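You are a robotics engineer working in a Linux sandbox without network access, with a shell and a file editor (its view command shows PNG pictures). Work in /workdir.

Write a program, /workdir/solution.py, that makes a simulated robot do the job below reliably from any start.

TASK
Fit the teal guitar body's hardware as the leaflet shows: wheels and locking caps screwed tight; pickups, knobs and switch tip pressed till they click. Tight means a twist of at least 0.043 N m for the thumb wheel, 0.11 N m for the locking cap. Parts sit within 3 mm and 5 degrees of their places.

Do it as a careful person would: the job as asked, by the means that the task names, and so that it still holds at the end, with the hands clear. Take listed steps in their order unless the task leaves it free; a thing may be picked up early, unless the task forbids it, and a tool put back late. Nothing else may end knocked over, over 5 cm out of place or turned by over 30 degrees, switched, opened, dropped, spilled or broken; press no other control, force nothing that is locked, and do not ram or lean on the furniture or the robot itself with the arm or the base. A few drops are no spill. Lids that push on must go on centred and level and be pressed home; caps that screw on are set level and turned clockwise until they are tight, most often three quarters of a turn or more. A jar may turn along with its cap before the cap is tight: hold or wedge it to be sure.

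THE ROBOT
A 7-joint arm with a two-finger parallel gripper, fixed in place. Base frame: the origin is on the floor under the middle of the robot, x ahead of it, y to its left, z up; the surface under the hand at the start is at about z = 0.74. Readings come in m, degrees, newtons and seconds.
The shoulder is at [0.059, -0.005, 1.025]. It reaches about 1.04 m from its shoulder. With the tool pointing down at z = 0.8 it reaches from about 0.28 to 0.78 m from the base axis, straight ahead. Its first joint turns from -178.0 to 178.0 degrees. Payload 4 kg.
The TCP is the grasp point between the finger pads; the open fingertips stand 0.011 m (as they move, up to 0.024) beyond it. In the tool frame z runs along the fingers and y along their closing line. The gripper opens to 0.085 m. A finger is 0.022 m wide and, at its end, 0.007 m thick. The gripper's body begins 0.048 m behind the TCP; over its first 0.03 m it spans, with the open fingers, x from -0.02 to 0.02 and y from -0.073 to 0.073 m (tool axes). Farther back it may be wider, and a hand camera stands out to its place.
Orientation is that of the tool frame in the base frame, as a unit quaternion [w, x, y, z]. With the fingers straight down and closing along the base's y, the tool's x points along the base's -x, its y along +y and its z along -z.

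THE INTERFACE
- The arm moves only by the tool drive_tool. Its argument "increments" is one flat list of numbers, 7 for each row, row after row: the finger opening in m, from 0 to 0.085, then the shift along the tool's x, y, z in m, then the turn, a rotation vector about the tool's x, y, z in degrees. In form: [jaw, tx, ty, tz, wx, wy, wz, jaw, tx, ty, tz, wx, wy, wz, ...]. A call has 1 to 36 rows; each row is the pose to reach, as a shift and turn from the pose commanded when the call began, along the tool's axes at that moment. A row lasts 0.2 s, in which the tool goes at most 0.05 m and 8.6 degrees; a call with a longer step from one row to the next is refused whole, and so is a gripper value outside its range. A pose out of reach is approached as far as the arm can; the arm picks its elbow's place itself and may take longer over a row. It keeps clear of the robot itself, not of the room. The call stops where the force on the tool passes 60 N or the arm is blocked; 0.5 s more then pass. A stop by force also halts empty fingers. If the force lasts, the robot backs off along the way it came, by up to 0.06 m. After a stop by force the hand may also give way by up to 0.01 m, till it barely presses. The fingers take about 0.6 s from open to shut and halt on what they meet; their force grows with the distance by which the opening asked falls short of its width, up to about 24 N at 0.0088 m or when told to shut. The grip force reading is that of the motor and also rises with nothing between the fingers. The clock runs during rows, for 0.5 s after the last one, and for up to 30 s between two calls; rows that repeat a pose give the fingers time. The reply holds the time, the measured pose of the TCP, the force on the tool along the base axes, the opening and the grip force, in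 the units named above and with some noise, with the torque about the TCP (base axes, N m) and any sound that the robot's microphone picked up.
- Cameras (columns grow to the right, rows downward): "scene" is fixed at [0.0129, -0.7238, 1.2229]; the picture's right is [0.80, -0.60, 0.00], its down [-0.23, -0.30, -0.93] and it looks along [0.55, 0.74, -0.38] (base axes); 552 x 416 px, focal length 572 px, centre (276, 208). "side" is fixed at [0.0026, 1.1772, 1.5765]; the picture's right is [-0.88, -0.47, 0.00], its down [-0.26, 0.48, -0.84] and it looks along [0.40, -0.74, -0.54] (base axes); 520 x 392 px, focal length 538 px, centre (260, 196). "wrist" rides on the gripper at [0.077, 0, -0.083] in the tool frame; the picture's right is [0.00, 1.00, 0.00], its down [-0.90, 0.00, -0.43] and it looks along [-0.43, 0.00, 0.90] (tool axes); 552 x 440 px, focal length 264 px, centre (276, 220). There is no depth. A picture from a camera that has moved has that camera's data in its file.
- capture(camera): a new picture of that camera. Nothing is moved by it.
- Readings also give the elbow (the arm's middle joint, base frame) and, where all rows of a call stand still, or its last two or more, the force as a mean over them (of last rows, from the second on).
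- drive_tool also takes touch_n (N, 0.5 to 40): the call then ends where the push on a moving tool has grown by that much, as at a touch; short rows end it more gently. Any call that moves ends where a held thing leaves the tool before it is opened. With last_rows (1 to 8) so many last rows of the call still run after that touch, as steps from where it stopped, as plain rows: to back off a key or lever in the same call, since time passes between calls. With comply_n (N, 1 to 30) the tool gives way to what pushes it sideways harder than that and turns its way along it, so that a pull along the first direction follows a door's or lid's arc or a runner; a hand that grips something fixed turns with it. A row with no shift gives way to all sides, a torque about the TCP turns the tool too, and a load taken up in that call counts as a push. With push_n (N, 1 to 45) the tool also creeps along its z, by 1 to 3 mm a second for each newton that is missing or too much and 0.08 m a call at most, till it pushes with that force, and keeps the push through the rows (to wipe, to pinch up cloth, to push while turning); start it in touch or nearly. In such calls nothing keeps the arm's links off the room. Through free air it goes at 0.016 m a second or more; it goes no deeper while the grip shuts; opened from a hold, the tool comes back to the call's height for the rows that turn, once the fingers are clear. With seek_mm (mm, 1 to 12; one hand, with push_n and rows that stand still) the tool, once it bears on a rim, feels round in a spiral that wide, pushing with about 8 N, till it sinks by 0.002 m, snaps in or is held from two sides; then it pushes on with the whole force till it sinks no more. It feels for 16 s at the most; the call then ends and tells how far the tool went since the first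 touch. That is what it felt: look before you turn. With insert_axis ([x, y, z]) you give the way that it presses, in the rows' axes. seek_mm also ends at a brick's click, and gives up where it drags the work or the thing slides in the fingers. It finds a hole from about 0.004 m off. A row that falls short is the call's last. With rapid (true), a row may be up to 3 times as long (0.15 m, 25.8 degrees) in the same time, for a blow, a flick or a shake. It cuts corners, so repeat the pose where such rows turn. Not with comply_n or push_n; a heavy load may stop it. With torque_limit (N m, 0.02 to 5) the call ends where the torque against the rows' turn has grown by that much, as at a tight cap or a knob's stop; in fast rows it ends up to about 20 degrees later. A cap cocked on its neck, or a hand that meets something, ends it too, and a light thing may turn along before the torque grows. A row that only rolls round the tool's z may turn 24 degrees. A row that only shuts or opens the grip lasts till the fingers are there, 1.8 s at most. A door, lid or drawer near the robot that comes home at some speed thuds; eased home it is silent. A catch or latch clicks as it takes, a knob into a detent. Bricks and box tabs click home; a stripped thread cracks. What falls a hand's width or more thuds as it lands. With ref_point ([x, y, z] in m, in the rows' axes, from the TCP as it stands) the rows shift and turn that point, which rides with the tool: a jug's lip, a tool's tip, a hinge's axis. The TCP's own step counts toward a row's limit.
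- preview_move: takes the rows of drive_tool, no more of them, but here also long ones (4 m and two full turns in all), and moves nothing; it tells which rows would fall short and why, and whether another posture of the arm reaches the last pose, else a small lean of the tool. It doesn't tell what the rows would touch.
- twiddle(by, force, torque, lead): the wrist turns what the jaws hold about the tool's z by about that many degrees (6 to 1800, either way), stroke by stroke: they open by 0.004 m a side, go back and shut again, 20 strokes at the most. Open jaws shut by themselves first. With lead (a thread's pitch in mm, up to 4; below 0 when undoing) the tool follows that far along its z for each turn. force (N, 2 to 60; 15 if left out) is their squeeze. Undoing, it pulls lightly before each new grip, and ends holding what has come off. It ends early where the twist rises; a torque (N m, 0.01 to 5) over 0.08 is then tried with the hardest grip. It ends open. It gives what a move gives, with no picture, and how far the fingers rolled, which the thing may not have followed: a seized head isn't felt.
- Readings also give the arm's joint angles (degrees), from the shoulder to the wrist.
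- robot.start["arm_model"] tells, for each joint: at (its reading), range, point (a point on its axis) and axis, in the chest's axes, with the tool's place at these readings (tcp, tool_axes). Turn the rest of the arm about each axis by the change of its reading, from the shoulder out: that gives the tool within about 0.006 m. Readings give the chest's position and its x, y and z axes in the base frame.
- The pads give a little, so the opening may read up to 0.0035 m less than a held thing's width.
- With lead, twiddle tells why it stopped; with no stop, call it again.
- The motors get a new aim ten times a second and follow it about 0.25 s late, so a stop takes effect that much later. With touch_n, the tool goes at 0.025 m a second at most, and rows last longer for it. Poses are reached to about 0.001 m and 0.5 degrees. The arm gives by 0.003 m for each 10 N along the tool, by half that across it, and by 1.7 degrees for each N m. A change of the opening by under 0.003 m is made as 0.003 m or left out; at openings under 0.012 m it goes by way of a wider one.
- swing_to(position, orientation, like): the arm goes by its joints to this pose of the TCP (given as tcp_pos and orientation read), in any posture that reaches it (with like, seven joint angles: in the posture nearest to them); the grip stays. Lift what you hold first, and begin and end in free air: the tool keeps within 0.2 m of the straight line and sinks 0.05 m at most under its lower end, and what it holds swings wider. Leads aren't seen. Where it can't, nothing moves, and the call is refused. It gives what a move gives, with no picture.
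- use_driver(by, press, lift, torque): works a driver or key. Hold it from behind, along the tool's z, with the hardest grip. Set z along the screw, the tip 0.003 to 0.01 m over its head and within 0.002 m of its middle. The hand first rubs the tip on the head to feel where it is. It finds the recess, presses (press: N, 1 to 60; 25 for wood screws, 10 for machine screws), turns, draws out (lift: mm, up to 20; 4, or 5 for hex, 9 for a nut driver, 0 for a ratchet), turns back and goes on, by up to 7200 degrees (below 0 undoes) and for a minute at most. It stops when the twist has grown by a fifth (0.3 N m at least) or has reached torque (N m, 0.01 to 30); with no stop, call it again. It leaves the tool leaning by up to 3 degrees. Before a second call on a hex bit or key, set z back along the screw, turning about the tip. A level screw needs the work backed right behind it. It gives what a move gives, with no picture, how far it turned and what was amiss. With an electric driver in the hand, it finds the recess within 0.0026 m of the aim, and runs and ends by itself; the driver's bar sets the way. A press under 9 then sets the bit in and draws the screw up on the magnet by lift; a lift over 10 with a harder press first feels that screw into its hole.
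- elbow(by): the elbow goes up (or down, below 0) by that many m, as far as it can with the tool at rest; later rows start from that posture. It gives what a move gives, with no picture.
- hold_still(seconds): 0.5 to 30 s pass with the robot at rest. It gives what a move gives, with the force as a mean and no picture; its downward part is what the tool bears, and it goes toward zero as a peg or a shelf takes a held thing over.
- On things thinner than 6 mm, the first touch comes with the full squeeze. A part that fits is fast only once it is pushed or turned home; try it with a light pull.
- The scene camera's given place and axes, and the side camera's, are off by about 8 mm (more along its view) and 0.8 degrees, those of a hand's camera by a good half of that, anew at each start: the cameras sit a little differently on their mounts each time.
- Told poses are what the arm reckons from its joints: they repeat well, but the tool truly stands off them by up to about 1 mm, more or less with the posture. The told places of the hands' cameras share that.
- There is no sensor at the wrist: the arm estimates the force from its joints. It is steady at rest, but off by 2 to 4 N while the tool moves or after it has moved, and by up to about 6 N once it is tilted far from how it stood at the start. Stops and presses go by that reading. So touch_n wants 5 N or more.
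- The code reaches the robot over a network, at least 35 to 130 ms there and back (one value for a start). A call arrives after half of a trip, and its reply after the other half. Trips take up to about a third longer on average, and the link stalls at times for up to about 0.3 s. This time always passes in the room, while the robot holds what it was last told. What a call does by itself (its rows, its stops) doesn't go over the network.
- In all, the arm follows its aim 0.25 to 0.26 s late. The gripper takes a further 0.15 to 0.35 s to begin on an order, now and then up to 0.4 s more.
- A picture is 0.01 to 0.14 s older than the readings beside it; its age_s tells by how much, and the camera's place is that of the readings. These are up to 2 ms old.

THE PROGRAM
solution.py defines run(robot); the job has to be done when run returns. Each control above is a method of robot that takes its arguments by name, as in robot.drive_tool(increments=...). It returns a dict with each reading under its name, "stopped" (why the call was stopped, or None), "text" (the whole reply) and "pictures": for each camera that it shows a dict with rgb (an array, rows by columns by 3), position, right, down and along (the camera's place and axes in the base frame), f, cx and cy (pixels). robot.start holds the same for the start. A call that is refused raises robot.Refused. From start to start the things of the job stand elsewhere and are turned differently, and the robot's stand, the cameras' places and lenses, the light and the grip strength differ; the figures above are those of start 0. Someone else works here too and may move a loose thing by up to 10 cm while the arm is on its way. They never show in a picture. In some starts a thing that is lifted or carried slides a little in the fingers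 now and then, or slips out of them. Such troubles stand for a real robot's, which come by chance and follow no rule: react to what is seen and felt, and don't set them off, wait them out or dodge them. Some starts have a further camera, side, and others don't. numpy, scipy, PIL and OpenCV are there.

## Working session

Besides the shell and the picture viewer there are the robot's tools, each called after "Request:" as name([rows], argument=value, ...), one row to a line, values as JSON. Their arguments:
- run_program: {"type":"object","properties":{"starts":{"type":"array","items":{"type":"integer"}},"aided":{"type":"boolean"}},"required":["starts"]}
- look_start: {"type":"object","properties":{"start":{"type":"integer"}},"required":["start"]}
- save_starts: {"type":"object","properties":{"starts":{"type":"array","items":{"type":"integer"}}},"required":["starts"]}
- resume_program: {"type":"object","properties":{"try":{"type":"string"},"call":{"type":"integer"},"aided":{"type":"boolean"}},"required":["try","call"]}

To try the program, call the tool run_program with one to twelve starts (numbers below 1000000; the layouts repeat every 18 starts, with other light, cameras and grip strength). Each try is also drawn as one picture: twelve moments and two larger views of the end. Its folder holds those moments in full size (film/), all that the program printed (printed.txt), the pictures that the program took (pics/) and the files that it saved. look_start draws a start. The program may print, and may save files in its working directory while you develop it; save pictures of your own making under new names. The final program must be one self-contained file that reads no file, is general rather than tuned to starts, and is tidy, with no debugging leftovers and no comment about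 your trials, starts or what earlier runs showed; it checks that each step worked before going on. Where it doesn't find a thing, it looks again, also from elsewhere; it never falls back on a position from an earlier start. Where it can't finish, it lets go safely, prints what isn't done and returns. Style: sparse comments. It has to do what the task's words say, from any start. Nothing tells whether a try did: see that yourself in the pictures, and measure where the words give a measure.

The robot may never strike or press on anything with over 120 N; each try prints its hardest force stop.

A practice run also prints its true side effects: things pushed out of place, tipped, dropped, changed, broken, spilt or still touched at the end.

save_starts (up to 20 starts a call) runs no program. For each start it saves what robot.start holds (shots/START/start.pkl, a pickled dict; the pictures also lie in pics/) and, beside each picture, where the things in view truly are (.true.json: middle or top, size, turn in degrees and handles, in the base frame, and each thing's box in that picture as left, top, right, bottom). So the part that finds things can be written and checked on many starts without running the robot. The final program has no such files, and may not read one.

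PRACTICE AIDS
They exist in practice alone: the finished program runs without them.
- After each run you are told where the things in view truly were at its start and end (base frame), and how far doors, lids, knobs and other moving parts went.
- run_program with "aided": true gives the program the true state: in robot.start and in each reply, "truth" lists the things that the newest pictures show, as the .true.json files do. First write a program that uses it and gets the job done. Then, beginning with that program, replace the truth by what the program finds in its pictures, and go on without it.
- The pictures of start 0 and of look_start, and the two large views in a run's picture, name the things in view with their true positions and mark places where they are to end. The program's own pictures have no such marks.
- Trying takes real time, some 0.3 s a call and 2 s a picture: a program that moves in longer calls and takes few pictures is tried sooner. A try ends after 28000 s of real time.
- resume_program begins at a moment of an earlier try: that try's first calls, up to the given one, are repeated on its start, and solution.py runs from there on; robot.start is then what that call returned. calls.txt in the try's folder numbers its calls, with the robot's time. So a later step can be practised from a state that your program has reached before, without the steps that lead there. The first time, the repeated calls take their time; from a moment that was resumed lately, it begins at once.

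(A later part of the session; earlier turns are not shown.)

```bash
cd /workdir && cat src/f_match.py src/g_grasp.py
```

```text
# ---------------------------------------------------------------- finding a shape in pictures

def contrast(difference, profile):
    return norm(difference / (profile.mean(1, keepdims=True) + 25), axis=-1)


def outline_in(view, shape, p, R, reach):
    """The shape's edge points in a view: which, their weights, and where the picture has edges there."""
    k, weight = shape.visible(p, R, view.eye)
    P = shape.P[k] @ R.T + p
    q, n = view.normals(P, shape.T[k] @ R.T)
    use = view.shows(P)
    k, weight, q, n = k[use], weight[use], q[use], n[use]
    if not len(k):
        return k, weight, q, n, weight, weight
    return (k, weight, q, n, *view.edges(q, n, reach, contrast))


def refine(views, shape, p, R, reaches=(4, 3, 2, 1.5), stiffness=(200,) * 3 + (3,) * 3):
    """Draws a pose onto the pictures' edges; the stiffness, along the part's axes, holds it back."""
    p0, R0 = p, R
    for reach in reaches:
        seen = [outline_in(view, shape, p, R, reach) for view in views]

        def residuals(x):
            S, out = spin(R0 @ x[3:]) @ R, []
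            for view, (k, weight, q, n, offset, strength) in zip(views, seen):
                off = ((view.project(shape.P[k] @ S.T + p + R0 @ x[:3]) - q) * n).sum(1) - offset
                out.append(off * np.sqrt(weight * np.clip(strength / 0.25 - 0.1, 0, 1)))
            return np.concatenate(out)

        prior = np.r_[(p0 - p) @ R0, rotvec(R0 @ R.T) @ R0]
        x, _ = solve(residuals, prior, np.array(stiffness, float), 5, reach / 3)
        p, R = p + R0 @ x[:3], spin(R0 @ x[3:]) @ R
    return p, R


def evidence(views, shape, p, R):
    """How much of the shape's edges the pictures show (0 to 1), and of how many."""
    found = total = 0.0
    for view in views:
        _, weight, _, _, offset, strength = outline_in(view, shape, p, R, 1.5)
        found += weight @ (np.clip(strength / 0.12 - 0.25, 0, 1) * np.exp(-(offset / 1.1) ** 2))
        total += weight.sum()
    return found / max(total, 12 * len(views) + 8), total


class Patch:
    """Edge maps of the pictures, laid on a level plane around a place."""
    STEP, HALF, BINS = 1.3 * MM, 100, 8

    def __init__(self, views, target, ground):
        self.views, self.ground = views, ground
        self.middle = np.r_[target[:2], ground + 0.015]
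        s = self.STEP * np.arange(-self.HALF, self.HALF + 0.1, 0.5)
        plane = self.middle + np.stack([*np.meshgrid(s, s, indexing="ij"), np.zeros((len(s),) * 2)], -1)
        self.maps = []
        for view in views:
            q = view.project(plane)
            gx, gy = np.gradient(cv2.GaussianBlur(np.log(view.sample(q) + 25), (0, 0), 0.8), axis=(0, 1))
            xx, yy, xy = (gx * gx).sum(-1), (gy * gy).sum(-1), (gx * gy).sum(-1)
            size, angle = np.sqrt(xx + yy), np.arctan2(2 * xy, xx - yy) / 2
            size = size / (size + 0.06) * np.minimum(size / (1.6 * cv2.blur(size, (9, 9)) + 0.01), 1)
            maps = np.array([cv2.GaussianBlur(cv2.dilate(size * np.cos(angle - a) ** 8, np.ones((3, 3))), (0, 0), 1.3)
                             for a in np.arange(self.BINS) * np.pi / self.BINS], np.float32)
            self.maps.append(np.where(view.clear(q), maps - 0.5 * maps.mean(0), 0.08)[:, ::2, ::2].copy())

    def scan(self, shape, poses, radius, count):
        """The best few of some poses, each shifted to where it fits best."""
        r, pad = int(radius / self.STEP), 7
        windows = [sliding_window_view(m, (2 * (r + pad) + 1,) * 2, (1, 2)) for m in self.maps]
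        lifts, found = MM * np.arange(-9, 10, 3), []
        for p, R in poses:
            score, total = np.zeros((len(lifts), 2 * r + 1, 2 * r + 1), np.float32), 0
            for view, window in zip(self.views, windows):
                k, weight = (a[::1 + len(shape.P) // 300] for a in shape.visible(p, R, view.eye))
                ray, T = shape.P[k] @ R.T + p - view.eye, shape.T[k] @ R.T
                flat = view.eye + ray * (self.middle[2] - view.eye[2]) / ray[:, 2:] - self.middle
                i, j = np.round(flat[:, :2] / self.STEP).astype(int).T + self.HALF - r - pad
                T = T - ray * T[:, 2:] / ray[:, 2:]
                b = np.round(np.arctan2(T[:, 0], -T[:, 1]) / np.pi * self.BINS).astype(int) % self.BINS
                edge = window.shape[1] - 1
                votes = np.tensordot(weight.astype(np.float32), window[b, i.clip(0, edge), j.clip(0, edge)], 1)
                total += weight.sum()
                slope = (p - view.eye)[:2] / (view.eye - p)[2] / self.STEP
                for n, (i, j) in enumerate(pad + np.round(lifts[:, None] * slope).astype(int).clip(-pad, pad)):
                    score[n] += votes[i:i + 2 * r + 1, j:j + 2 * r + 1]
            n, i, j = np.unravel_index(score.argmax(), score.shape)
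            found.append((score.max() / total ** 0.75, p + ((i - r) * self.STEP, (j - r) * self.STEP, lifts[n]), R))
        best = []
        for _, p, R in sorted(found, key=lambda f: -f[0]):
            if len(best) < count and all(norm(p - q) > 0.008 or R[:, 2] @ S[:, 2] < 0.93 for q, S in best):
                best.append((p, R))
        return best

    def search(self, shape):
        """Likely poses of a shape that covers the place."""
        resting = [(np.r_[self.middle[:2], self.ground - (shape.hull @ R[2]).min()], R) for R in shape.attitudes()]
        poses = self.scan(shape, resting, 0.9 * shape.reach + 0.008, 5)
        if not shape.round:
            rough = poses[:1] + [(p, R) for p, R in poses if norm(p - poses[0][0]) > 0.015][:1]
            poses = [pose for p, R in rough
                     for pose in self.scan(shape, [(p, S) for S in shape.attitudes(R)], 0.012, 4)]
        poses = [refine(self.views, shape, p, R) for p, R in poses]
        return poses + [refine(self.views, shape, p, R * (-1, 1, -1), (2, 1.5)) for p, R in poses[:2]]


def has_colour(views, shape, p, R, colour):
    tones = []
    for view in views:
        k, eye = shape.visible(p, R, view.eye)[0], unit((view.eye - p) @ R)
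        k = k[(k < shape.painted) & ~shape.smooth[k]]
        P = np.vstack([(shape.P[k] - 0.002 * other[k])[(face[k] @ eye > 0.3) & (face[k] @ R[2] > 0.4)]
                       for face, other in ((shape.A, shape.B), (shape.B, shape.A))])
        q = view.project(P @ R.T + p)
        if view.clear(q).any():
            rgb = view.sample(q[view.clear(q)]) + 3
            around = np.median(view.sample(view.project(p + lifted(circle(shape.reach + 0.015)))).max(1))
            tones.append(np.median([np.log(rgb[:, 0] / rgb[:, 2]), rgb.max(1) / around], axis=1))
    return bool(tones) and all(low < v < high for v, (low, high) in zip(np.median(tones, axis=0), colour))


def bore_shows(views, shape, p, R):
    """How much darker the middle of the underside is than its rim, or None if it is not in sight."""
    middle, seen = p - shape.height / 2 * R[:, 2], []
    for view in views:
        facing = -unit(view.eye - middle) @ R[:, 2]
        if facing > 0.25 and view.clear(view.project(middle)):
            inner, outer = (view.sample(view.project(middle + lifted(circle(r, 12)) @ R.T)).sum(1) + 15
                            for r in (0.0008, 0.37 * shape.width))
            seen.append((facing, 1 - inner.mean() / np.median(outer)))
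    return np.average([s[1] for s in seen], weights=[s[0] ** 2 for s in seen]) if seen else None


def recognise(views, target, ground, heights, kinds, known):
    """The parts of the given kinds that lie at a place, apart from those known already."""
    patch, options = Patch(views, target, float(read_map(ground, target))), []
    floor, roof = cv2.erode(ground, disc(0.0045)), cv2.dilate(heights, disc(0.0045))
    for view in views:
        view.scene = floor
    for shape in {KINDS[kind][0] for kind in kinds}:
        for p, R in patch.search(shape):
            share, total = evidence(views, shape, p, R)
            corners = shape.hull @ R.T + p
            if (corners[:, 2] - read_map(floor, corners)).min() < -0.004:
                continue
            share -= 0.12 * ((corners[:, 2] - read_map(roof, corners)).min() > 0.004)
            options += [((share - 0.3) * total, Part(kind, p, R, share)) for kind in kinds
                        if KINDS[kind][0] is shape and share > 0.5 and has_colour(views, shape, p, R, KINDS[kind][1])]
    found = []
    for _, part in sorted(options, key=lambda option: -option[0]):
        if all(other.distance(part.p) > 0.002 and part.distance(other.p) > 0.002 for other in known + found):
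            found.append(part)
    for part in found:
        if part.shape in (CAP, TIP):
            flipped = part.R * (-1, 1, -1)
            ends = [bore_shows(views, part.shape, part.p, R) for R in (part.R, flipped)]
            ends = [0.2 if end is None else end for end in ends]
            if ends[1] > ends[0]:
                part.place(*refine(views, part.shape, part.p, flipped, (2, 1.5)))
    return found
# ---------------------------------------------------------------- grasps

def stance(shape, S):
    """How to hold the tool to set down a part that sits in it as S, and how far from upright that leaves it."""
    axis = S[:, 2]
    if shape.round or axis[2] < -0.5:
        pitch = heading([-axis[2], axis[0]])
        spare = 0.45 * heading([shape.height, shape.width]) if shape.round else 3
        for rest in (0, 90, 180):
            wanted = pitch - rest * np.sign(pitch)
            tilt = np.clip(wanted, -36, 50)
            if abs(wanted - tilt) <= spare or rest == 180:
                return tool_axes(0, tilt), rest + 2 * abs(wanted - tilt)
    tilt = wrap(heading(S[::2, 1]), 180)
    if abs(tilt) > 12:
        return tool_axes(0, tilt), 100
    # A bar on its side is rolled until it falls onto its underside.
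    R = max((turn([1, 0, 0], roll) @ tool_axes(0, tilt) for roll in (-45, 45)), key=lambda R: (R @ axis)[2])
    return R, 20 if abs(axis[1]) > 0.5 else 90


def sides(part):
    """Closing lines in the part's frame, each with the part's width and a line that the pads may bear on."""
    shape, (X, Y, _) = part.shape, np.eye(3)
    line = shape.grip[:, None] * UP
    if shape.round:
        level = heading(part.R[2]) + 90
        return [(bearing(level + a), shape.width, line) for a in range(0, 360, 15)]
    ways = [(X, shape.width, line), (UP, shape.height, np.linspace(-0.4, 0.4, 12)[:, None] * shape.width * X)]
    if shape is PICKUP and part.tilt < 45:
        ways.append((Y, 0.068, line))
    return [(sign * across, width, line) for across, width, line in ways for sign in (1, -1)]


def attitudes(part):
    """Tool attitudes for gripping: as the part would sit in the jaws, as approached, and the misfit's cost."""
    for across, width, line in sides(part):
        closing = part.R @ across
        incline = np.degrees(np.arcsin(np.clip(closing[2], -1, 1)))
        if abs(incline) > 50:
            continue
        down = unit(closing[2] * closing - UP)
        square = np.column_stack([np.cross(closing, down), closing, down])
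        eased = np.clip(incline, -25, 25)
        misfits = [(0, 0)] + [(eased, 0)] * int(abs(eased) > 4)
        if not part.shape.round and width < 0.05:
            misfits += [(eased, skew) for skew in (-50, -25, 25, 50)]
        for tilt in (0, 10, 20, 28, 36, 43, 50, -10, -20, -28, -36):
            aligned = square @ turn([0, 1, 0], tilt)
            for roll, skew in misfits:
                R = turn(UP, skew) @ turn(square[:, 0], roll) @ aligned
                if angle_between(R[:, 2], -UP) < 52:
                    opening = (width + 0.022 * np.sin(np.radians(abs(skew)))) / np.cos(np.radians(skew))
                    opening += part.shape.height * np.sin(np.radians(abs(roll)))
                    yield aligned, R, width, opening, line, abs(tilt) / 40 + abs(roll) / 20 + abs(skew) / 8


class Grasp:
    """A tool pose and opening; offset and axes tell how the part then sits in the tool frame."""

    def __init__(self, p, R, jaw, width, offset, axes, straight):
        self.p, self.R, self.jaw, self.width = p, R, jaw, width
        self.offset, self.axes, self.straight = offset, axes, straight


def plan_grasp(part, heights, tried=()):
    """The best grasp: from straight above if the part stands upright, else one that can stand it up."""
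    shape, options = part.shape, []
    spots = MM * np.array([(x, 0, -back) for x in (0, 4, -4, 8, -8, 12, -12) for back in range(-1, 14, 2)])
    for aligned, R, width, opening, line, cost in attitudes(part):
        joints = posture(part.p - 0.02 * R[:, 2], R)
        if joints is None:
            continue
        S, tip = aligned.T @ part.R, tip_length(width)
        cost += abs(joints[6]) / 200 + 3 * sum(np.trace(R.T @ T) > 2.8 for T in tried)
        if part.upright and S[2, 2] < -0.999 and R[2, 2] < -0.999 and opening == width == shape.width:
            options.append((cost, R, opening, width, (tip + shape.grip[0]) * UP, S, True))
        left = stance(shape, S)[1]
        cost += 4 + left / 12 + 6 * (left > 60 and left > part.tilt - 30)
        corners = np.array([(-0.011, 0, tip), (0.011, 0, tip)])
        for slide in (0,) if shape.round or width > 0.05 else (0, 0.02, -0.02):
            contact = spots[:, None] + (line - line.mean(0)) @ S.T
            inset = np.minimum(0.011 - np.abs(contact[..., 0]), -contact[..., 2])
            cover = np.clip(inset / 0.002, 0, 1).mean(1) * norm(line[-1] - line[0])
            offsets = spots + tip * UP - S @ (line.mean(0) + (0, slide, 0))
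            under = shape.grip[0] - ((corners - offsets[:, None]) @ S[:, 2]).min(1)
            for offset, held, below in zip(offsets, cover, under * (left < 60 and S[2, 2] < -0.3)):
                if held > 0.002 and below < (0.008 if part.tilt > 60 else 0.001):
                    flaws = max(0.007 - held, 0) / 0.002 + max(below - 0.002, 0) / 0.003 + abs(offset[0]) / 0.012
                    options.append((cost + flaws + abs(slide) / 0.01, R, opening, width, offset, S, False))
    rooms = [(0, 0.014, 0.0045), (0.7, 0.012, 0.003), (2, 0.008, 0.0015), (4, 0.006, 0)]
    maps, hands = [cv2.dilate(heights, disc(room[2])) for room in rooms], {}
    for _, k, n in sorted((option[0] + room[0], k, n) for k, option in enumerate(options)
                          for n, room in enumerate(rooms)):
        _, R, opening, width, offset, S, straight = options[k]
        jaw = round(min(opening + rooms[n][1], 0.085), 3)
        if (jaw, width) not in hands:
            hands[jaw, width] = [np.concatenate(pair) for pair in zip(hand_points(jaw), hand_points(width))]
        p = part.p - R @ offset
        if clearance(maps[n], p, R, hands[jaw, width]) > 0.0003 and posture(p, R) and posture(p + 0.04 * UP, R):
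            return Grasp(p, R, jaw, width, offset, S, straight)
    return None


def plan_rest(shape, grasp, heights, busy, near):
    """A tool pose that sets the held part down on a free, level place in easy reach."""
    ledge = cv2.morphologyEx(heights, cv2.MORPH_GRADIENT, np.ones((3, 3))) > MM
    room = cv2.distanceTransform((~(busy | ledge)).astype(np.uint8), cv2.DIST_L2, 3) * CELL
    spots = np.dstack([GRID, heights])[::6, ::6].reshape(-1, 3)
    radius = norm((spots - SHOULDER)[:, :2], axis=1)
    spots = spots[(radius > 0.36) & (radius < 0.66) & (read_map(room, spots) > 0.012)]
    cost = 4 * norm((spots - near)[:, :2], axis=1) + 60 * np.maximum(spots[:, 2] - TABLE - BOARD, 0)
    T, options = stance(shape, grasp.axes)[0], []
    S = T @ grasp.axes
    corners = shape.hull @ S.T
    for yaw in range(-180, 180, 20):
        outline = np.vstack([corners, corners / 2])[:, :2] @ turn(UP, yaw)[:2, :2].T
        gap = read_map(room, spots[:, None, :2] + outline).min(1)
        swerve = np.abs(wrap(yaw - np.degrees(np.arctan2(spots[:, 1], spots[:, 0])))) / 200
        options += [(c, yaw, k) for k, c in enumerate(cost + swerve - np.minimum(gap, 0.035) / 0.012)
                    if gap[k] > 0.006]
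    wide, hand, upright = cv2.dilate(heights, disc(0.006)), hand_points(grasp.width + 0.014), hand_points(0.05)
    for _, yaw, k in sorted(options):
        R = turn(UP, yaw) @ T
        p = spots[k] - corners[:, 2].min() * UP - R @ grasp.offset
        if (clearance(wide, p, R, hand) > min(clearance(0 * wide[:2, :2], p - spots[k], R, hand), 0) - MM
                and clearance(wide, spots[k] + 0.05 * UP, tool_axes(azimuth(p)), upright) > 0
                and posture(p, R) and posture(p + 0.06 * UP, R)):
            return p, R
    return None
```

```bash
cd /workdir && cat src/h_work.py
```

```text
# ---------------------------------------------------------------- looking and travelling

SURE = 0.61


class Bench:
    """What is known of the work place, and how to get about in it."""

    def __init__(self, robot):
        self.robot, self.arm = robot, Arm(robot)
        self.mount = np.zeros(6)
        self.body = self.table = self.held = self.grasp = None
        self.parts, self.empty, self.surveys = [], [], 0

    def heights(self, without=None):
        heights = self.table.heights(self.body)
        for part in self.parts:
            if part is not without and part is not self.held:
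                part.stamp(heights)
        return heights

    def travel(self, p, R):
        """Goes to a pose, keeping just above whatever lies on the way."""
        arm, (points, margins) = self.arm, hand_points(self.arm.jaw if self.held is None else self.arm.width)
        heights, gap = np.maximum(self.heights(), TABLE + 0.055), 0.012
        if self.held:
            load = self.held.shape.P @ self.grasp.axes.T + self.grasp.offset
            points, margins = np.vstack([points, load]), np.r_[margins, np.zeros(len(load))]
            heights, gap = np.maximum(self.heights(), TABLE + BODY_HEIGHT), 0.008
        heights, start = cv2.dilate(heights, disc(0.012)), (arm.aim_p, arm.aim_R)
        ends = np.array([start[0], p]) - SHOULDER
        stops = np.linspace(*[(heading(e), norm(e[:2]), e[2]) for e in ends],
                            2 + int(abs(heading(ends[0]) - heading(ends[1])) / 35))
        routes = []
        for limit in (None, 0.6, 0.45):
            via = [(SHOULDER + bearing(b) * np.clip(r, 0.36, limit or 0.7) + z * UP, tool_axes(b)) for b, r, z in stops]
            poses = [start] + arm.path([*(via if limit else via[1:-1]), (p, R)], 0.02)
            need = np.array([q[2] + max(gap - clearance(heights, q, S, (points, margins)), 0) for q, S in poses])
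            apart = np.abs(np.arange(len(poses))[:, None] - np.arange(len(poses)))
            z = (need - 0.015 * np.maximum(apart - 1, 0)).max(1)
            poses = [(np.r_[q[:2], height], S) for (q, S), height in zip(poses, z)]
            misses = sum(posture(q, S) is None for q, S in poses[1:])
            routes.append((misses + z.max() / 0.05 + len(poses) / 10, len(routes), poses))
        poses = min(routes)[2]
        step = 0.02 if self.held else 0.04
        self.go(arm.path([poses[0], *poses[1::1 if self.held else 2], poses[-1], (p, R)], step))

    def go(self, poses):
        self.arm.drive(poses)
        if self.arm.stopped:
            raise Trouble(self.arm.stopped.split(";")[0])

    def shot(self):
        self.arm.move()
        return View(self.arm.picture(), self.mount)

    def rise(self):
        """Lifts the empty hand, and brings the arm back to its usual posture."""
        arm = self.arm
        arm.move(np.r_[arm.aim_p[:2], max(arm.aim_p[2], 1.0)], jaw=0.085)
        side = np.clip(azimuth(arm.p), -50, 50)
        arm.swing(SHOULDER + 0.38 * bearing(side), tool_axes(side))

    def map_table(self):
        """Looks over the whole table, each time from other places."""
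        arm, views = self.arm, []
        self.rise()
        shift, self.surveys = (0, 7, -7, 3, -3)[self.surveys % 5], self.surveys + 1
        sweep = np.linspace(55, -55, 6) * np.sign(azimuth(arm.p) or 1)
        for k, (radius, tilt) in enumerate(((0.38, 10), (0.53, 20), (0.66, 33))):
            for side in sweep * (-1) ** k + shift:
                arm.move(*camera_pose(SHOULDER + radius * bearing(side) + 0.085 * UP, side, tilt))
                views.append(self.shot())
        arm.move(SHOULDER + 0.45 * bearing(side), tool_axes(side))
        body = find_body(views)
        if body is None or body.fit(views, (12, 8, 5, 3, 2), self.mount.copy()) < 0.4:
            raise Trouble("the guitar body was not found")
        moved = self.body is None or norm(body.p - self.body.p) > 0.004 or np.trace(body.R.T @ self.body.R) < 2.999
        self.table = Table(views, body)
        if moved:
            self.body = body
            self.calibrate()

    def calibrate(self):
        """Measures the body and the camera's mount together, from all round."""
        for part in self.parts:
            if part.seat:
                part.place(*part.seat.pose(self.body))
        middle, views = self.body.p - (0.02, 0, 0), []
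        heights, hand = self.heights(), hand_points(0.085)
        for yaw, tilt, z in ((-115, 0, 0.18), (-90, 30, 0.12), (-40, 0, 0.18), (0, 0, 0.08),
                             (40, 0, 0.18), (90, 30, 0.12), (115, 0, 0.18)):
            p, R = middle + z * UP, tool_axes(azimuth(middle) + yaw, tilt)
            if posture(p, R) and clearance(heights, p, R, hand) > 0.015:
                self.travel(p, R)
                views.append(self.shot())
        if not self.measure_body(views, (12, 8, 5, 3, 2, 2), self.mount):
            self.body = None
            raise Trouble("the guitar body could not be measured")

    def measure_body(self, views, reaches, mount=None):
        scene = np.zeros(GRID.shape[:2], np.float32)
        for part in self.parts:
            part.stamp(scene)
        for view in views:
            view.scene = cv2.dilate(scene, disc(0.003))
        body = Body(self.body.p, self.body.R)
        if body.fit(views, reaches, mount) < 0.4:
            return False
        self.body = body
        return True

    def close_ups(self, target, size=0.03, twist=0):
        poses = viewpoints(target, self.heights(), size, twist)
        poses.sort(key=lambda pose: wrap(heading(pose[1][:, 0]) - azimuth(target)))
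        if wrap(heading(self.arm.R[:, 0]) - azimuth(self.arm.p)) > 0:
            poses.reverse()
        views = []
        for p, R in poses:
            self.arm.jaw = 0.085
            self.travel(p, R)
            views.append(self.shot())
        return views

    def look_at(self, target, kinds=KINDS):
        """Adds the parts that lie at a place to those known; in doubt it looks from more sides."""
        views, found = [], []
        for twist in (0, 45):
            views += self.close_ups(target, twist=twist)
            if len(views) > 1:
                found = recognise(views, target, self.table.heights(self.body), self.heights(), kinds, self.parts)
            if len(views) > 2 and not any(0.55 < part.score < 0.65 for part in found):
                break
        found = [part for part in found if part.score > SURE]
        for part in found:
            if part.upright:
                part.level()
        self.parts += found
        return found

    def loose(self, kind):
        return [part for part in self.parts if part.kind == kind and not part.seat]

    def search(self, done, near=None):
        """Maps the table and looks closely at what stands out, until a condition holds."""
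        for patience in (5, 6, 12, 40):
            before, thorough = self.table, patience == 40
            self.map_table()
            if thorough:
                self.empty = []
            for blob in self.table.blobs(before, near):
                if done() or not patience:
                    break
                if (all(part.distance(blob) > (-0.003 if thorough else 0.008) for part in self.parts)
                        and all(norm(blob - place) > 0.012 for place in self.empty) and not self.look_at(blob)):
                    self.empty.append(blob)
                    patience -= 1
            if done():
                return
```

```bash
cd /workdir && cat src/i_fit.py; cat t_dev.py dev.py ed.py lg.sh build.py
```

```text
# ---------------------------------------------------------------- fitting

class Seat:
    """A part's place on the body. Heights of its underside: on the rim, slipped on, and home (mm)."""

    def __init__(self, kind, x, y, rim, loose, home, twist=None, push=None):
        self.kind, self.shape, self.x, self.y = kind, KINDS[kind][0], x, y
        self.rim, self.loose, self.home = MM * rim, MM * loose, MM * home
        self.twist, self.push = twist, push

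    def pose(self, body, height=None):
        height = self.home if height is None else height
        return body.at(self.x, self.y) + (height + self.shape.height / 2) * UP, body.R


# In the leaflet's order.
SEATS = [*(Seat("thumb wheel", -48, y, 20, 4.7, 2.3, twist=0.06) for y in (37, -37)),
         Seat("saddle bridge", -48, 0, 20, 10.5, 10.5),
         Seat("stop tailpiece", -96, 0, 24, 4.2, 4.2),
         *(Seat("locking cap", -96, y, 24, 19.3, 16.2, twist=0.15) for y in (41, -41)),
         Seat("black pickup", 0, 0, 0, -16, -17, push=26),
         Seat("cream pickup", 92, 0, 0, -16, -17, push=26),
         *(Seat("volume knob", x, y, 10, 4.5, 3.1, push=18) for x, y in ((-38, -90), (-70, -130))),
         *(Seat("tone knob", x, y, 10, 4.5, 3.1, push=18) for x, y in ((-100, -87), (-134, -121))),
         Seat("switch tip", *SWITCH, 18, 14.7, 7.8, push=18)]


class Fitter(Bench):
    def __init__(self, robot):
        super().__init__(robot)
        self.last = None

    def forget(self, part):
        self.parts.remove(part)
        self.last = part.p

    def held_pose(self):
        return self.arm.p + self.arm.R @ self.grasp.offset, self.arm.R @ self.grasp.axes

    def look_in_hand(self):
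        """A picture, with how far along the tool's x it shows the held part off its place, and how clearly."""
        view, shape = self.shot(), self.held.shape
        view.hand = self.arm.p, self.arm.R, self.arm.width
        p, R = self.held_pose()
        if shape.round:
            R = self.arm.R * (-1, 1, -1)
        else:
            R = R * np.sign(R[:, 0] @ self.arm.R[:, 1]) ** np.array([1, 1, 0])
        stiffness = (100, 2000, 5000) if shape.round else (2000, 100, 5000)
        q, S = refine([view], shape, p, R, stiffness=stiffness + (300,) * 3)
        return view, (q - p) @ self.arm.R[:, 0], evidence([view], shape, q, S)[0]

    def feel_down(self, p, step=0.002, force=5):
        """Moves to a point until something is touched; returns how far short it ended."""
        self.arm.move(p, step=step, touch_n=force)
        if self.held and self.arm.width < self.grasp.width - 0.005 or "left the tool" in (self.arm.stopped or ""):
            raise Trouble("the part slipped out")
        return self.arm.p[2] - p[2]

    def pick(self, part, grasp):
        arm = self.arm
        away = unit(UP - grasp.R[2, 1] * grasp.R[:, 1])
        arm.jaw = grasp.jaw
        self.travel(grasp.p + 0.035 * away, grasp.R)
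        view = self.shot()
        view.hand, view.scene = (arm.p, arm.R, arm.width), self.heights(part)
        p, R = refine([view], part.shape, part.p, part.R, (3, 2, 1.5), (500, 500, 2000, 100, 100, 100))
        if norm(p - part.p) > 0.002 or evidence([view], part.shape, p, R)[0] < 0.5:
            self.forget(part)
            return False
        part.tried.append(grasp.R)
        self.go(arm.path([(grasp.p + 0.018 * away, grasp.R)]))
        short = self.feel_down(grasp.p, 0.004, 7)
        if arm.stopped:
            arm.move(arm.p + (0.001 if short < 0.003 else 0.03) * away)
        if short < 0.003:
            arm.grip(0)
            if abs(arm.width - grasp.width) < (0.002 if grasp.straight else 0.005):
                grasp.offset = grasp.offset + (grasp.p - arm.p) @ arm.R * (1, 0, 1)
                self.held, self.grasp = part, grasp
                return True
            arm.grip(grasp.jaw)
            arm.move(arm.aim_p + 0.03 * away)
        self.forget(part)
        return False

    def release(self):
        """Opens the jaws and draws the hand back."""
        arm, part = self.arm, self.held
        rolled = abs(arm.R[2, 1]) > 0.3
        part.place(*self.held_pose())
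        self.held = None
        if rolled:
            arm.move(arm.aim_p + 0.005 * UP)
        arm.grip(arm.width + 0.01)
        arm.move(arm.aim_p + 0.03 * (-arm.R[:, 2] if rolled else UP), step=0.01)

    def put_down(self):
        """Sets the held part down on a free place, upright if the grasp allows it."""
        part, table = self.held, self.table
        busy = (table.odd > 0.04) | (table.clutter > 0) | grown(~table.top, 0.04)
        rest = plan_rest(part.shape, self.grasp, self.heights(), busy, self.arm.p)
        if rest is None:
            raise Trouble("there is no free place to put the part down")
        p, R = rest
        self.travel(p + 0.012 * UP, R)
        self.feel_down(p - 0.005 * UP)
        self.release()
        self.forget(part)

    def fetch(self, kind):
        """Ends holding a part of this kind upright and from above; first stands it up if need be."""
        tried = []
        for _ in range(12):
            if self.last is not None:
                near, self.last = self.last, None
                if not self.look_at(near) and not self.loose(kind):
                    self.search(lambda: self.loose(kind), near)
            if not self.loose(kind):
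                self.search(lambda: self.loose(kind))
            if not self.loose(kind):
                raise Unfinished(f"no {kind} was found")
            plans = [(part, plan_grasp(part, self.heights(part), tried)) for part in self.loose(kind)]
            part, grasp = max(plans, key=lambda plan: (plan[1] is not None, plan[1] and plan[1].straight, plan[0].score))
            if grasp is None:
                raise Unfinished(f"the {kind} cannot be gripped")
            if not self.pick(part, grasp):
                tried += part.tried
            elif grasp.straight:
                return
            else:
                self.put_down()
        raise Unfinished(f"the {kind} could not be picked up")

    def hand_over(self, seat, height, offset):
        """The tool pose that has the part over its seat, turned so that the hand has room."""
        p, R = seat.pose(self.body, height)
        heights, hand = cv2.dilate(self.heights(), disc(0.003)), hand_points(seat.shape.width + 0.012)
        low = seat.pose(self.body)[0] + offset[2] * UP
        yaws = azimuth(p) + np.arange(-90, 91, 15) if seat.shape.round else heading(R[:, 0]) + np.array([-90, 90])
        yaw = min(yaws, key=lambda yaw: abs(wrap(yaw - azimuth(p))) / 1e5
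                  - min(clearance(heights, low, tool_axes(yaw), hand), 0) * seat.shape.round)
        return p - tool_axes(yaw) @ offset, tool_axes(yaw)

    def set_on(self, seat):
        """Carries the held part to its seat and feels it on; False if it had to be put down again."""
        arm, grasp = self.arm, self.grasp
        _, before, clear = self.look_in_hand()
        self.travel(*self.hand_over(seat, seat.rim + 0.012, grasp.offset))
        view, after, still = self.look_in_hand()
        if abs(arm.width - grasp.width) > 0.002 or abs(after - before) > 0.0013 or still < min(0.75 * clear, 0.55):
            self.put_down()
            return False
        self.held.place(*self.held_pose())
        if not self.measure_body([view], (6, 3, 2, 2)):
            self.put_down()
            self.map_table()
            return False
        self.seen = (before + after) / 2
        grasp.offset = grasp.offset + (self.seen / 2, 0, 0)
        rim, R = self.hand_over(seat, seat.rim, grasp.offset)
        offsets = MM * np.mgrid[-3:3.1:0.25, -3:3.1:0.25].reshape(2, -1).T
        belief = np.exp(-0.5 * norm(offsets @ R[:2, :2] / (0.0012, 0.0009), axis=1) ** 2)
        reach = norm(offsets[:, None] - offsets, axis=-1) < 0.0007
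        arm.clicked = False
        for _ in range(24):
            aim = rim + np.r_[offsets[(reach @ belief).argmax()], 0]
            self.go(arm.path([(aim + 0.003 * UP, R)]))
            self.feel_down(aim + (seat.loose - seat.rim - 0.003) * UP)
            if arm.p[2] < rim[2] - min(0.005, 0.55 * (seat.rim - seat.loose)):
                return True
            belief *= 1 - 0.9 * np.exp(-(norm(offsets - (arm.p - rim)[:2], axis=1) / 0.0007) ** 4)
            self.go(arm.path([(arm.p + 0.003 * UP, R)]))
        self.put_down()
        return False

    def press(self, force):
        for force in (force, force + 5):
            for _ in range(2):
                if not self.arm.clicked:
                    self.arm.drive([(self.arm.aim_p, self.arm.aim_R)] * 5, push_n=force)
        return self.arm.clicked

    def press_on_top(self, seat, height):
        """Presses a part that is on its seat with the shut fingertips."""
        arm = self.arm
        top, R = self.hand_over(seat, height, (tip_length(0) + seat.shape.height / 2) * UP)
        arm.jaw = 0.0
        self.travel(top + 0.012 * UP, R)
        self.feel_down(top - 0.004 * UP)
        self.press(seat.push + 10)
        arm.move(arm.p + 0.03 * UP)

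    def screw(self, seat, height):
        """Turns a part that is on its thread until it is tight."""
        arm, shape = self.arm, seat.shape
        p, R = self.hand_over(seat, height, (tip_length(shape.width) + shape.grip[0]) * UP)
        arm.jaw = shape.width + 0.01
        if norm(p - arm.p) > 0.02:
            self.travel(p + 0.02 * UP, R)
        self.go(arm.path([(np.r_[p[:2], arm.aim_p[2]], R)]))
        self.feel_down(p, 0.004, 7)
        for _ in range(4):
            text = arm.read(self.robot.twiddle(by=1200, force=15, torque=seat.twist, lead=0.8))["text"]
            if "stopped" in text:
                break
        tight = "twist at the wrist rose" in text
        if tight:
            arm.read(self.robot.twiddle(by=25, force=15, torque=1.5 * seat.twist, lead=0.8))
        arm.grip(shape.width + 0.012)
        arm.move(arm.p + 0.035 * UP)
        unwound = arm.joints[6]
        arm.drive([(arm.aim_p, turn(UP, -a) @ arm.aim_R) for a in np.linspace(0, unwound, 11)[1:]])
        return tight

    def height_on(self, seat):
        """The height at which a part sits level on its seat, or None if none does."""
        shape = seat.shape
        views = self.close_ups(seat.pose(self.body)[0], shape.reach)
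        part = Part(seat.kind, *seat.pose(self.body))
        self.parts.append(part)
        measured = self.measure_body(views, (5, 3, 2))
        self.parts.remove(part)
        if not measured:
            self.map_table()
            return None
        for view in views:
            view.scene = cv2.erode(self.heights(), disc(0.003))
        fits = [refine(views, shape, *seat.pose(self.body, height))
                for height in np.arange(seat.home, seat.loose + 0.004, 0.003)]
        p, R = max(fits, key=lambda fit: evidence(views, shape, *fit)[0])
        home = seat.pose(self.body)[0]
        self.fitinfo = (evidence(views, shape, p, R)[0], ((p - home) / MM).round(1), angle_between(R[:, 2], UP))
        if evidence(views, shape, p, R)[0] > 0.55 and norm((p - home)[:2]) < 0.002 and angle_between(R[:, 2], UP) < 5:
            return seat.home + p[2] - home[2]
        return None

    def fit(self, seat):
        arm, height, fast = self.arm, None, False
        for _ in range(14):
            try:
                if abs(arm.joints[2]) > 25:
                    self.rise()
                if height is None:
                    self.fetch(seat.kind)
                    if not self.set_on(seat):
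                        continue
                    part, height = self.held, seat.loose
                    fast = self.press(seat.push) if seat.push else not seat.twist
                    if seat.twist:
                        self.held = None
                        arm.grip(arm.width + 0.01)
                    else:
                        self.release()
                    self.parts.remove(part)
                    if seat.twist:
                        fast = self.screw(seat, height)
                elif seat.twist:
                    fast = self.screw(seat, height)
                elif seat.push:
                    self.press_on_top(seat, height)
                    fast = True
                height = self.height_on(seat)
                if height is None or not (seat.twist or seat.push) and abs(height - seat.home) > 0.0018:
                    height, self.last = None, seat.pose(self.body)[0]
                elif fast and abs(height - seat.home) < 0.0018:
                    self.parts.append(Part(seat.kind, *seat.pose(self.body)))
                    self.parts[-1].seat = seat
                    return
            except Trouble as trouble:
                self.trouble = trouble
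                height = None
                self.recover()
        raise Unfinished(f"the {seat.kind} would not go home")

    def recover(self):
        """After a stop or a drop: sets down what is still held, and gets the hand clear."""
        arm, part = self.arm, self.held
        if part and arm.width > self.grasp.width - 0.005 and "left the tool" not in (arm.stopped or ""):
            arm.move(arm.p + 0.02 * UP)
            try:
                return self.put_down()
            except Trouble:
                arm.move(np.r_[arm.p[:2], TABLE], step=0.005, touch_n=5)
        if self.held:
            part.place(*self.held_pose())
            part.p[2] = read_map(self.heights(), part.p) + 0.007
            self.held = None
            arm.grip(self.grasp.width + 0.01)
            self.forget(part)
        arm.move(arm.p + 0.04 * UP)


def run(robot):
    fitter, left = Fitter(robot), list(SEATS)
    try:
        fitter.search(lambda: all(len(fitter.loose(kind)) >= count for kind, (_, _, count) in KINDS.items()))
        while left:
            fitter.fit(left[0])
            left.pop(0)
    except (Trouble, Unfinished, robot.Refused) as trouble:
        print(f"Stopped: {trouble}. Not fitted: {', '.join(seat.kind for seat in left)}.")
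        fitter.recover()
    fitter.rise()
# ---- development logging only
import pickle,traceback,time as _time
LOG=open('log.txt','w')
def log(*a): print(*a,file=LOG,flush=True)
def fmt(v,n=3):
    if isinstance(v,Part): return f"<{v.kind} {v.p.round(4).tolist()} T{v.tilt:.0f} s{v.score:.2f}>"
    if isinstance(v,Seat): return f"[{v.kind} {v.x},{v.y}]"
    if isinstance(v,Grasp): return f"G(straight={v.straight} tilt{angle_between(v.R[:,2],-UP):.0f} yaw{heading(v.R[:,0]):.0f} jaw{v.jaw} off{(v.offset*1e3).round(1).tolist()})"
    if isinstance(v,View): return 'V'
    if isinstance(v,np.ndarray): return str(v.round(4).tolist()) if v.size<4 else 'A'
    if isinstance(v,(list,tuple)): return '('+' '.join(fmt(x) for x in v[:6])+')'
    if isinstance(v,(float,np.floating)): return f"{v:.4f}"
    return str(v) if isinstance(v,(int,str,bool,np.bool_,type(None))) else '_'
class Spy:
    def __init__(s,r): s.r=r; s.start=r.start; s.Refused=r.Refused; s.n=0; s.pics=0; s.t=0; s.truth=[]; s.F=None
    def __getattr__(s,n):
        def f(**k):
            d=getattr(s.r,n)(**k); s.n+=1
            if n=='capture': s.pics+=1; s.truth=d.get('truth',[])
            else:
                s.t=d['time']; ex=[l[:75] for l in d['text'].split('\n') if l.startswith(('heard','stopped','fingers rolled','row','fell'))]
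                if n=='twiddle' or 'push_n' in k or any('changed by as much' not in l for l in ex): log('      !',n,k.get('push_n',''),d['tcp_pos'],d['grip_width'],d['wrist_force'],ex)
            return d
        return f
DEPTH=[0]
def trace(cls,name,extra=None):
    g=getattr(cls,name)
    def f(self,*a,**k):
        r=self.robot; head=f"{'  '*DEPTH[0]}c{r.n} p{r.pics} {name} {' '.join(fmt(x) for x in a)}"; DEPTH[0]+=1
        if name in ('fit','fetch','set_on','put_down','search','screw','recover','press_on_top'): log(head); head=None
        try: out=g(self,*a,**k)
        except Exception as e: log(f"{'  '*DEPTH[0]}{name} RAISED {type(e).__name__} {e}"); raise
        finally: DEPTH[0]-=1
        if head: log(head,'->',fmt(out),extra(self,*a) if extra else '')
        return out
    setattr(cls,name,f)
def state(s): pickle.dump(dict(mount=s.mount,body=(s.body.p,s.body.R),parts=[(p.kind,p.p,p.R,p.seat and SEATS.index(p.seat)) for p in s.parts],table={k:(v.astype(np.float32) if v.dtype==float else v) for k,v in vars(s.table).items()}),open(f'state{s.robot.n}.pkl','wb'))
def rel(s,*a):
    if not s.held: return ''
    d=(s.held_pose()[0]-s.body.p)@s.body.R*1e3; q=min(SEATS,key=lambda q:norm(d[:2]-(q.x,q.y))); o=s.body.R@(d-(q.x,q.y,0))@s.arm.R
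    return f"tool xy {o[:2].round(1)} h {d[2]-s.held.shape.height*500:.1f} F{s.arm.reply['wrist_force']}" if norm(o[:2])<6 else ''
for n in ('fit','fetch','set_on','put_down','search','screw','recover','press_on_top','look_at','look_in_hand','rise'): trace(Fitter,n)
trace(Fitter,'pick',lambda s,*a:f"w{s.arm.width} j{np.round(s.arm.joints).tolist()}"); trace(Fitter,'feel_down',rel)
trace(Fitter,'height_on',lambda s,*a:fmt(getattr(s,'fitinfo',None)))
trace(Fitter,'map_table',lambda s:(state(s),fmt(s.body.p),(s.mount*1e3).round(1).tolist()))
_fit=Fitter.fit
def fit2(s,seat):
    if DEV.get('states'): state(s)
    _fit(s,seat)
Fitter.fit=fit2
SH=[1]; _bf=Body.fit
def bf(*a):
    SH[0]=_bf(*a); return SH[0]
Body.fit=bf
_mb=Fitter.measure_body
def mb(s,v,*a):
    p=s.body.p; ok=_mb(s,v,*a)
    if not ok or norm(s.body.p-p)>.0015 or SH[0]<.6: log('      body',ok,round(SH[0],2),((s.body.p-p)*1e3).round(1))
    return ok
Fitter.measure_body=mb
DEV={'states':True}
_run=run
def run(robot):
    spy=Spy(robot); t=_time.time()
    try: _run(spy)
    except Exception: log(traceback.format_exc()); print(traceback.format_exc()[-400:])
    log('END',spy.n,spy.pics,spy.t,round(_time.time()-t))
import pickle,glob,time,sys
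from mont import mont,crop
exec('\n\n'.join(open(f).read() for f in sorted(glob.glob('/workdir/src/*.py'))))
def data(s): return pickle.load(open(glob.glob(f'/workdir/runs/00[56]_start{s}/data.pkl')[0],'rb'))
import json,os
def pics(run,lo=0,hi=99999):
    out=[]
    for f in sorted(glob.glob(f'/workdir/runs/{run}/pics/*_wrist.json'),key=lambda f:int(os.path.basename(f).split('_')[0]))[1:][lo:hi]:
        d=json.load(open(f)); d['rgb']=cv2.imread(f[:-4]+'png')[...,::-1].copy(); out.append(d)
    return out
def state(run,n):
    fs=sorted((int(os.path.basename(f)[5:-4]),f) for f in glob.glob(f'/workdir/runs/{run}/state*.pkl'))
    S=pickle.load(open([f for k,f in fs if k<=n][-1],'rb')); b=Fitter.__new__(Fitter); b.mount=S['mount']; b.body=Body(*S['body']); b.held=None
    b.table=Table.__new__(Table); vars(b.table).update(S['table']); b.parts=[]
    for k,p,R,s in S['parts']: b.parts.append(Part(k,p,R)); b.parts[-1].seat=None if s is None else SEATS[s]
    return b
def bright(im,g=.7): return (255*(np.clip(im,0,255)/255)**g).astype(np.uint8)
def sub(f,a,b,n=1):
    f=f if '/' in f or f.endswith('.py') else __import__('glob').glob(f'/workdir/src/{f}_*.py')[0]
    s=open(f).read(); assert s.count(a)>=1,(f,a); open(f,'w').write(s.replace(a,b) if n==0 else s.replace(a,b,n))
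def cut(f,a,b,new):
    f=f if '/' in f or f.endswith('.py') else __import__('glob').glob(f'/workdir/src/{f}_*.py')[0]
    s=open(f).read(); i=s.index(a); j=s.index(b,i) if b else len(s); open(f,'w').write(s[:i]+new+s[j:])
#!/bin/bash
cut -c1-200 runs/$1/log.txt | sed -E 's/feel_down \[[^]]*\]/fd/; s/look_in_hand/lih/; s/straight=//; s/fingers rolled/rolled/; s/stopped: the twist at the wrist rose to the torque asked for/TIGHT/; s/^ +//' | grep -v 'fd 0.0040 7 -> -\?0.000'
import sys
open('solution.py','w').write('\n\n'.join(open(f).read() for f in sys.argv[1:]))
```

```bash
cd /workdir && ./lg.sh 014_start48 | head -70; ls runs/014_start48 | head -30
```

```text
c0 p0 search _
c0 p0 rise  -> None 
c0 p0 map_table  -> None (None, '[0.6456, 0.0314, 0.7813]', [-0.4, -0.5, -0.6, 0.3, -3.9, -0.6])
c78 p25 look_at [0.651, 0.3295, 0.751] -> (<thumb wheel [0.6546, 0.3295, 0.7529] T0 s0.81>) 
c90 p29 look_at [0.561, 0.463, 0.751] -> (<tone knob [0.5645, 0.4737, 0.7467] T0 s0.77>) 
c102 p33 look_at [0.7455, 0.5365, 0.751] -> () 
c117 p38 look_at [0.6, -0.41, 0.751] -> (<volume knob [0.5952, -0.4186, 0.7466] T0 s0.78>) 
c129 p42 look_at [0.762, 0.5185, 0.751] -> (<black pickup [0.8019, 0.4653, 0.7554] T0 s0.72>) 
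c144 p47 look_at [0.618, 0.4315, 0.751] -> (<tone knob [0.6166, 0.4244, 0.752] T31 s0.68>) 
c156 p51 look_at [0.687, -0.227, 0.751] -> () 
c180 p59 look_at [0.6915, -0.3125, 0.751] -> (<locking cap [0.6834, -0.3158, 0.7556] T0 s0.83>) 
c192 p63 look_at [0.4485, -0.74, 0.751] -> () 
c204 p67 look_at [0.684, 0.496, 0.751] -> () 
c216 p71 look_at [0.5145, -0.365, 0.751] -> (<volume knob [0.5134, -0.3678, 0.7468] T0 s0.80>) 
c228 p75 look_at [0.771, -0.2765, 0.751] -> () 
c252 p83 rise  -> None 
c252 p83 map_table  -> None (None, '[0.6456, 0.0314, 0.7813]', [-0.4, -0.5, -0.6, 0.3, -3.9, -0.6])
c309 p101 look_at [0.9315, 0.6625, 0.751] -> () 
c309 p101 look_at [0.7095, -0.1895, 0.751] -> () 
c321 p105 look_at [0.864, 0.6625, 0.751] -> () 
c327 p107 look_at [0.8265, 0.6655, 0.751] -> () 
c336 p110 look_at [0.573, 0.3325, 0.751] -> (<saddle bridge [0.5732, 0.2737, 0.7531] T19 s0.69> <thumb wheel [0.5726, 0.3317, 0.7527] T0 s0.78>) 
c348 p114 look_at [0.7485, -0.3485, 0.751] -> () 
c360 p118 look_at [0.57, -0.7475, 0.751] -> () 
c375 p123 rise  -> None 
c375 p123 map_table  -> None (None, '[0.6456, 0.0314, 0.7813]', [-0.4, -0.5, -0.6, 0.3, -3.9, -0.6])
c432 p141 look_at [0.9195, -0.701, 0.751] -> () 
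c432 p141 look_at [0.9315, -0.62, 0.751] -> () 
c432 p141 look_at [0.93, -0.6695, 0.751] -> () 
c432 p141 look_at [0.9075, -0.6605, 0.751] -> () 
c432 p141 look_at [0.8115, 0.667, 0.751] -> () 
c441 p144 look_at [0.609, -0.122, 0.7871] -> () 
c453 p148 look_at [0.7485, 0.6685, 0.751] -> () 
c468 p153 look_at [0.6405, -0.3485, 0.751] -> () 
c480 p157 look_at [0.441, 0.553, 0.751] -> () 
c492 p161 look_at [0.7245, -0.206, 0.751] -> () 
c504 p165 look_at [0.7425, -0.257, 0.751] -> () 
c528 p173 look_at [0.714, 0.6685, 0.751] -> () 
c543 p178 rise  -> None 
c543 p178 map_table  -> None (None, '[0.6456, 0.0314, 0.7813]', [-0.4, -0.5, -0.6, 0.3, -3.9, -0.6])
c600 p196 look_at [0.918, 0.6685, 0.751] -> () 
c600 p196 look_at [0.6945, 0.6685, 0.751] -> () 
c615 p201 look_at [0.723, -0.2675, 0.751] -> () 
c639 p209 look_at [0.8145, -0.743, 0.751] -> () 
c639 p209 look_at [0.4905, -0.7475, 0.751] -> () 
c654 p214 look_at [0.609, -0.7475, 0.751] -> () 
c669 p219 look_at [0.597, -0.4085, 0.751] -> () 
c681 p223 look_at [0.4485, -0.737, 0.751] -> () 
c693 p227 look_at [0.717, -0.2075, 0.751] -> () 
c717 p235 look_at [0.5175, -0.356, 0.751] -> () 
c729 p239 look_at [0.8415, 0.4885, 0.751] -> () 
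c744 p244 look_at [0.636, -0.089, 0.7873] -> () 
c756 p248 look_at [0.654, -0.389, 0.751] -> (<locking cap [0.6516, -0.3955, 0.7463] T0 s0.81>) 
c768 p252 look_at [0.6855, 0.2665, 0.751] -> () 
c780 p256 look_at [0.7635, 0.4585, 0.751] -> () 
c789 p259 look_at [0.561, 0.463, 0.751] -> () 
c801 p263 look_at [0.741, -0.3485, 0.751] -> () 
c813 p267 look_at [0.8265, 0.505, 0.751] -> () 
c828 p272 look_at [0.696, -0.746, 0.751] -> () 
c837 p275 look_at [0.633, 0.6685, 0.751] -> () 
c853 p280 look_at [0.7485, -0.212, 0.751] -> () 
c877 p288 look_at [0.6495, 0.271, 0.751] -> () 
c889 p292 look_at [0.7725, -0.7445, 0.751] -> () 
c898 p295 look_at [0.69, -0.3125, 0.751] -> () 
c910 p299 look_at [0.771, -0.2765, 0.751] -> () 
c934 p307 look_at [0.6525, -0.2285, 0.751] -> (<switch tip [0.6485, -0.2316, 0.7551] T85 s0.74>) 
c946 p311 look_at [0.6825, -0.2315, 0.751] -> () 
c970 p319 look_at [0.6915, 0.2305, 0.7873] -> () 
c982 p323 look_at [0.7155, 0.2665, 0.751] -> () 
c994 p327 look_at [0.5955, 0.6685, 0.751] -> () 
calls.txt
film
film.png
log.txt
pics
printed.txt
solution.py
state1163.pkl
state1197.pkl
state1236.pkl
state1291.pkl
state1350.pkl
state1458.pkl
state1590.pkl
state1766.pkl
state309.pkl
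state432.pkl
state600.pkl
state78.pkl
```

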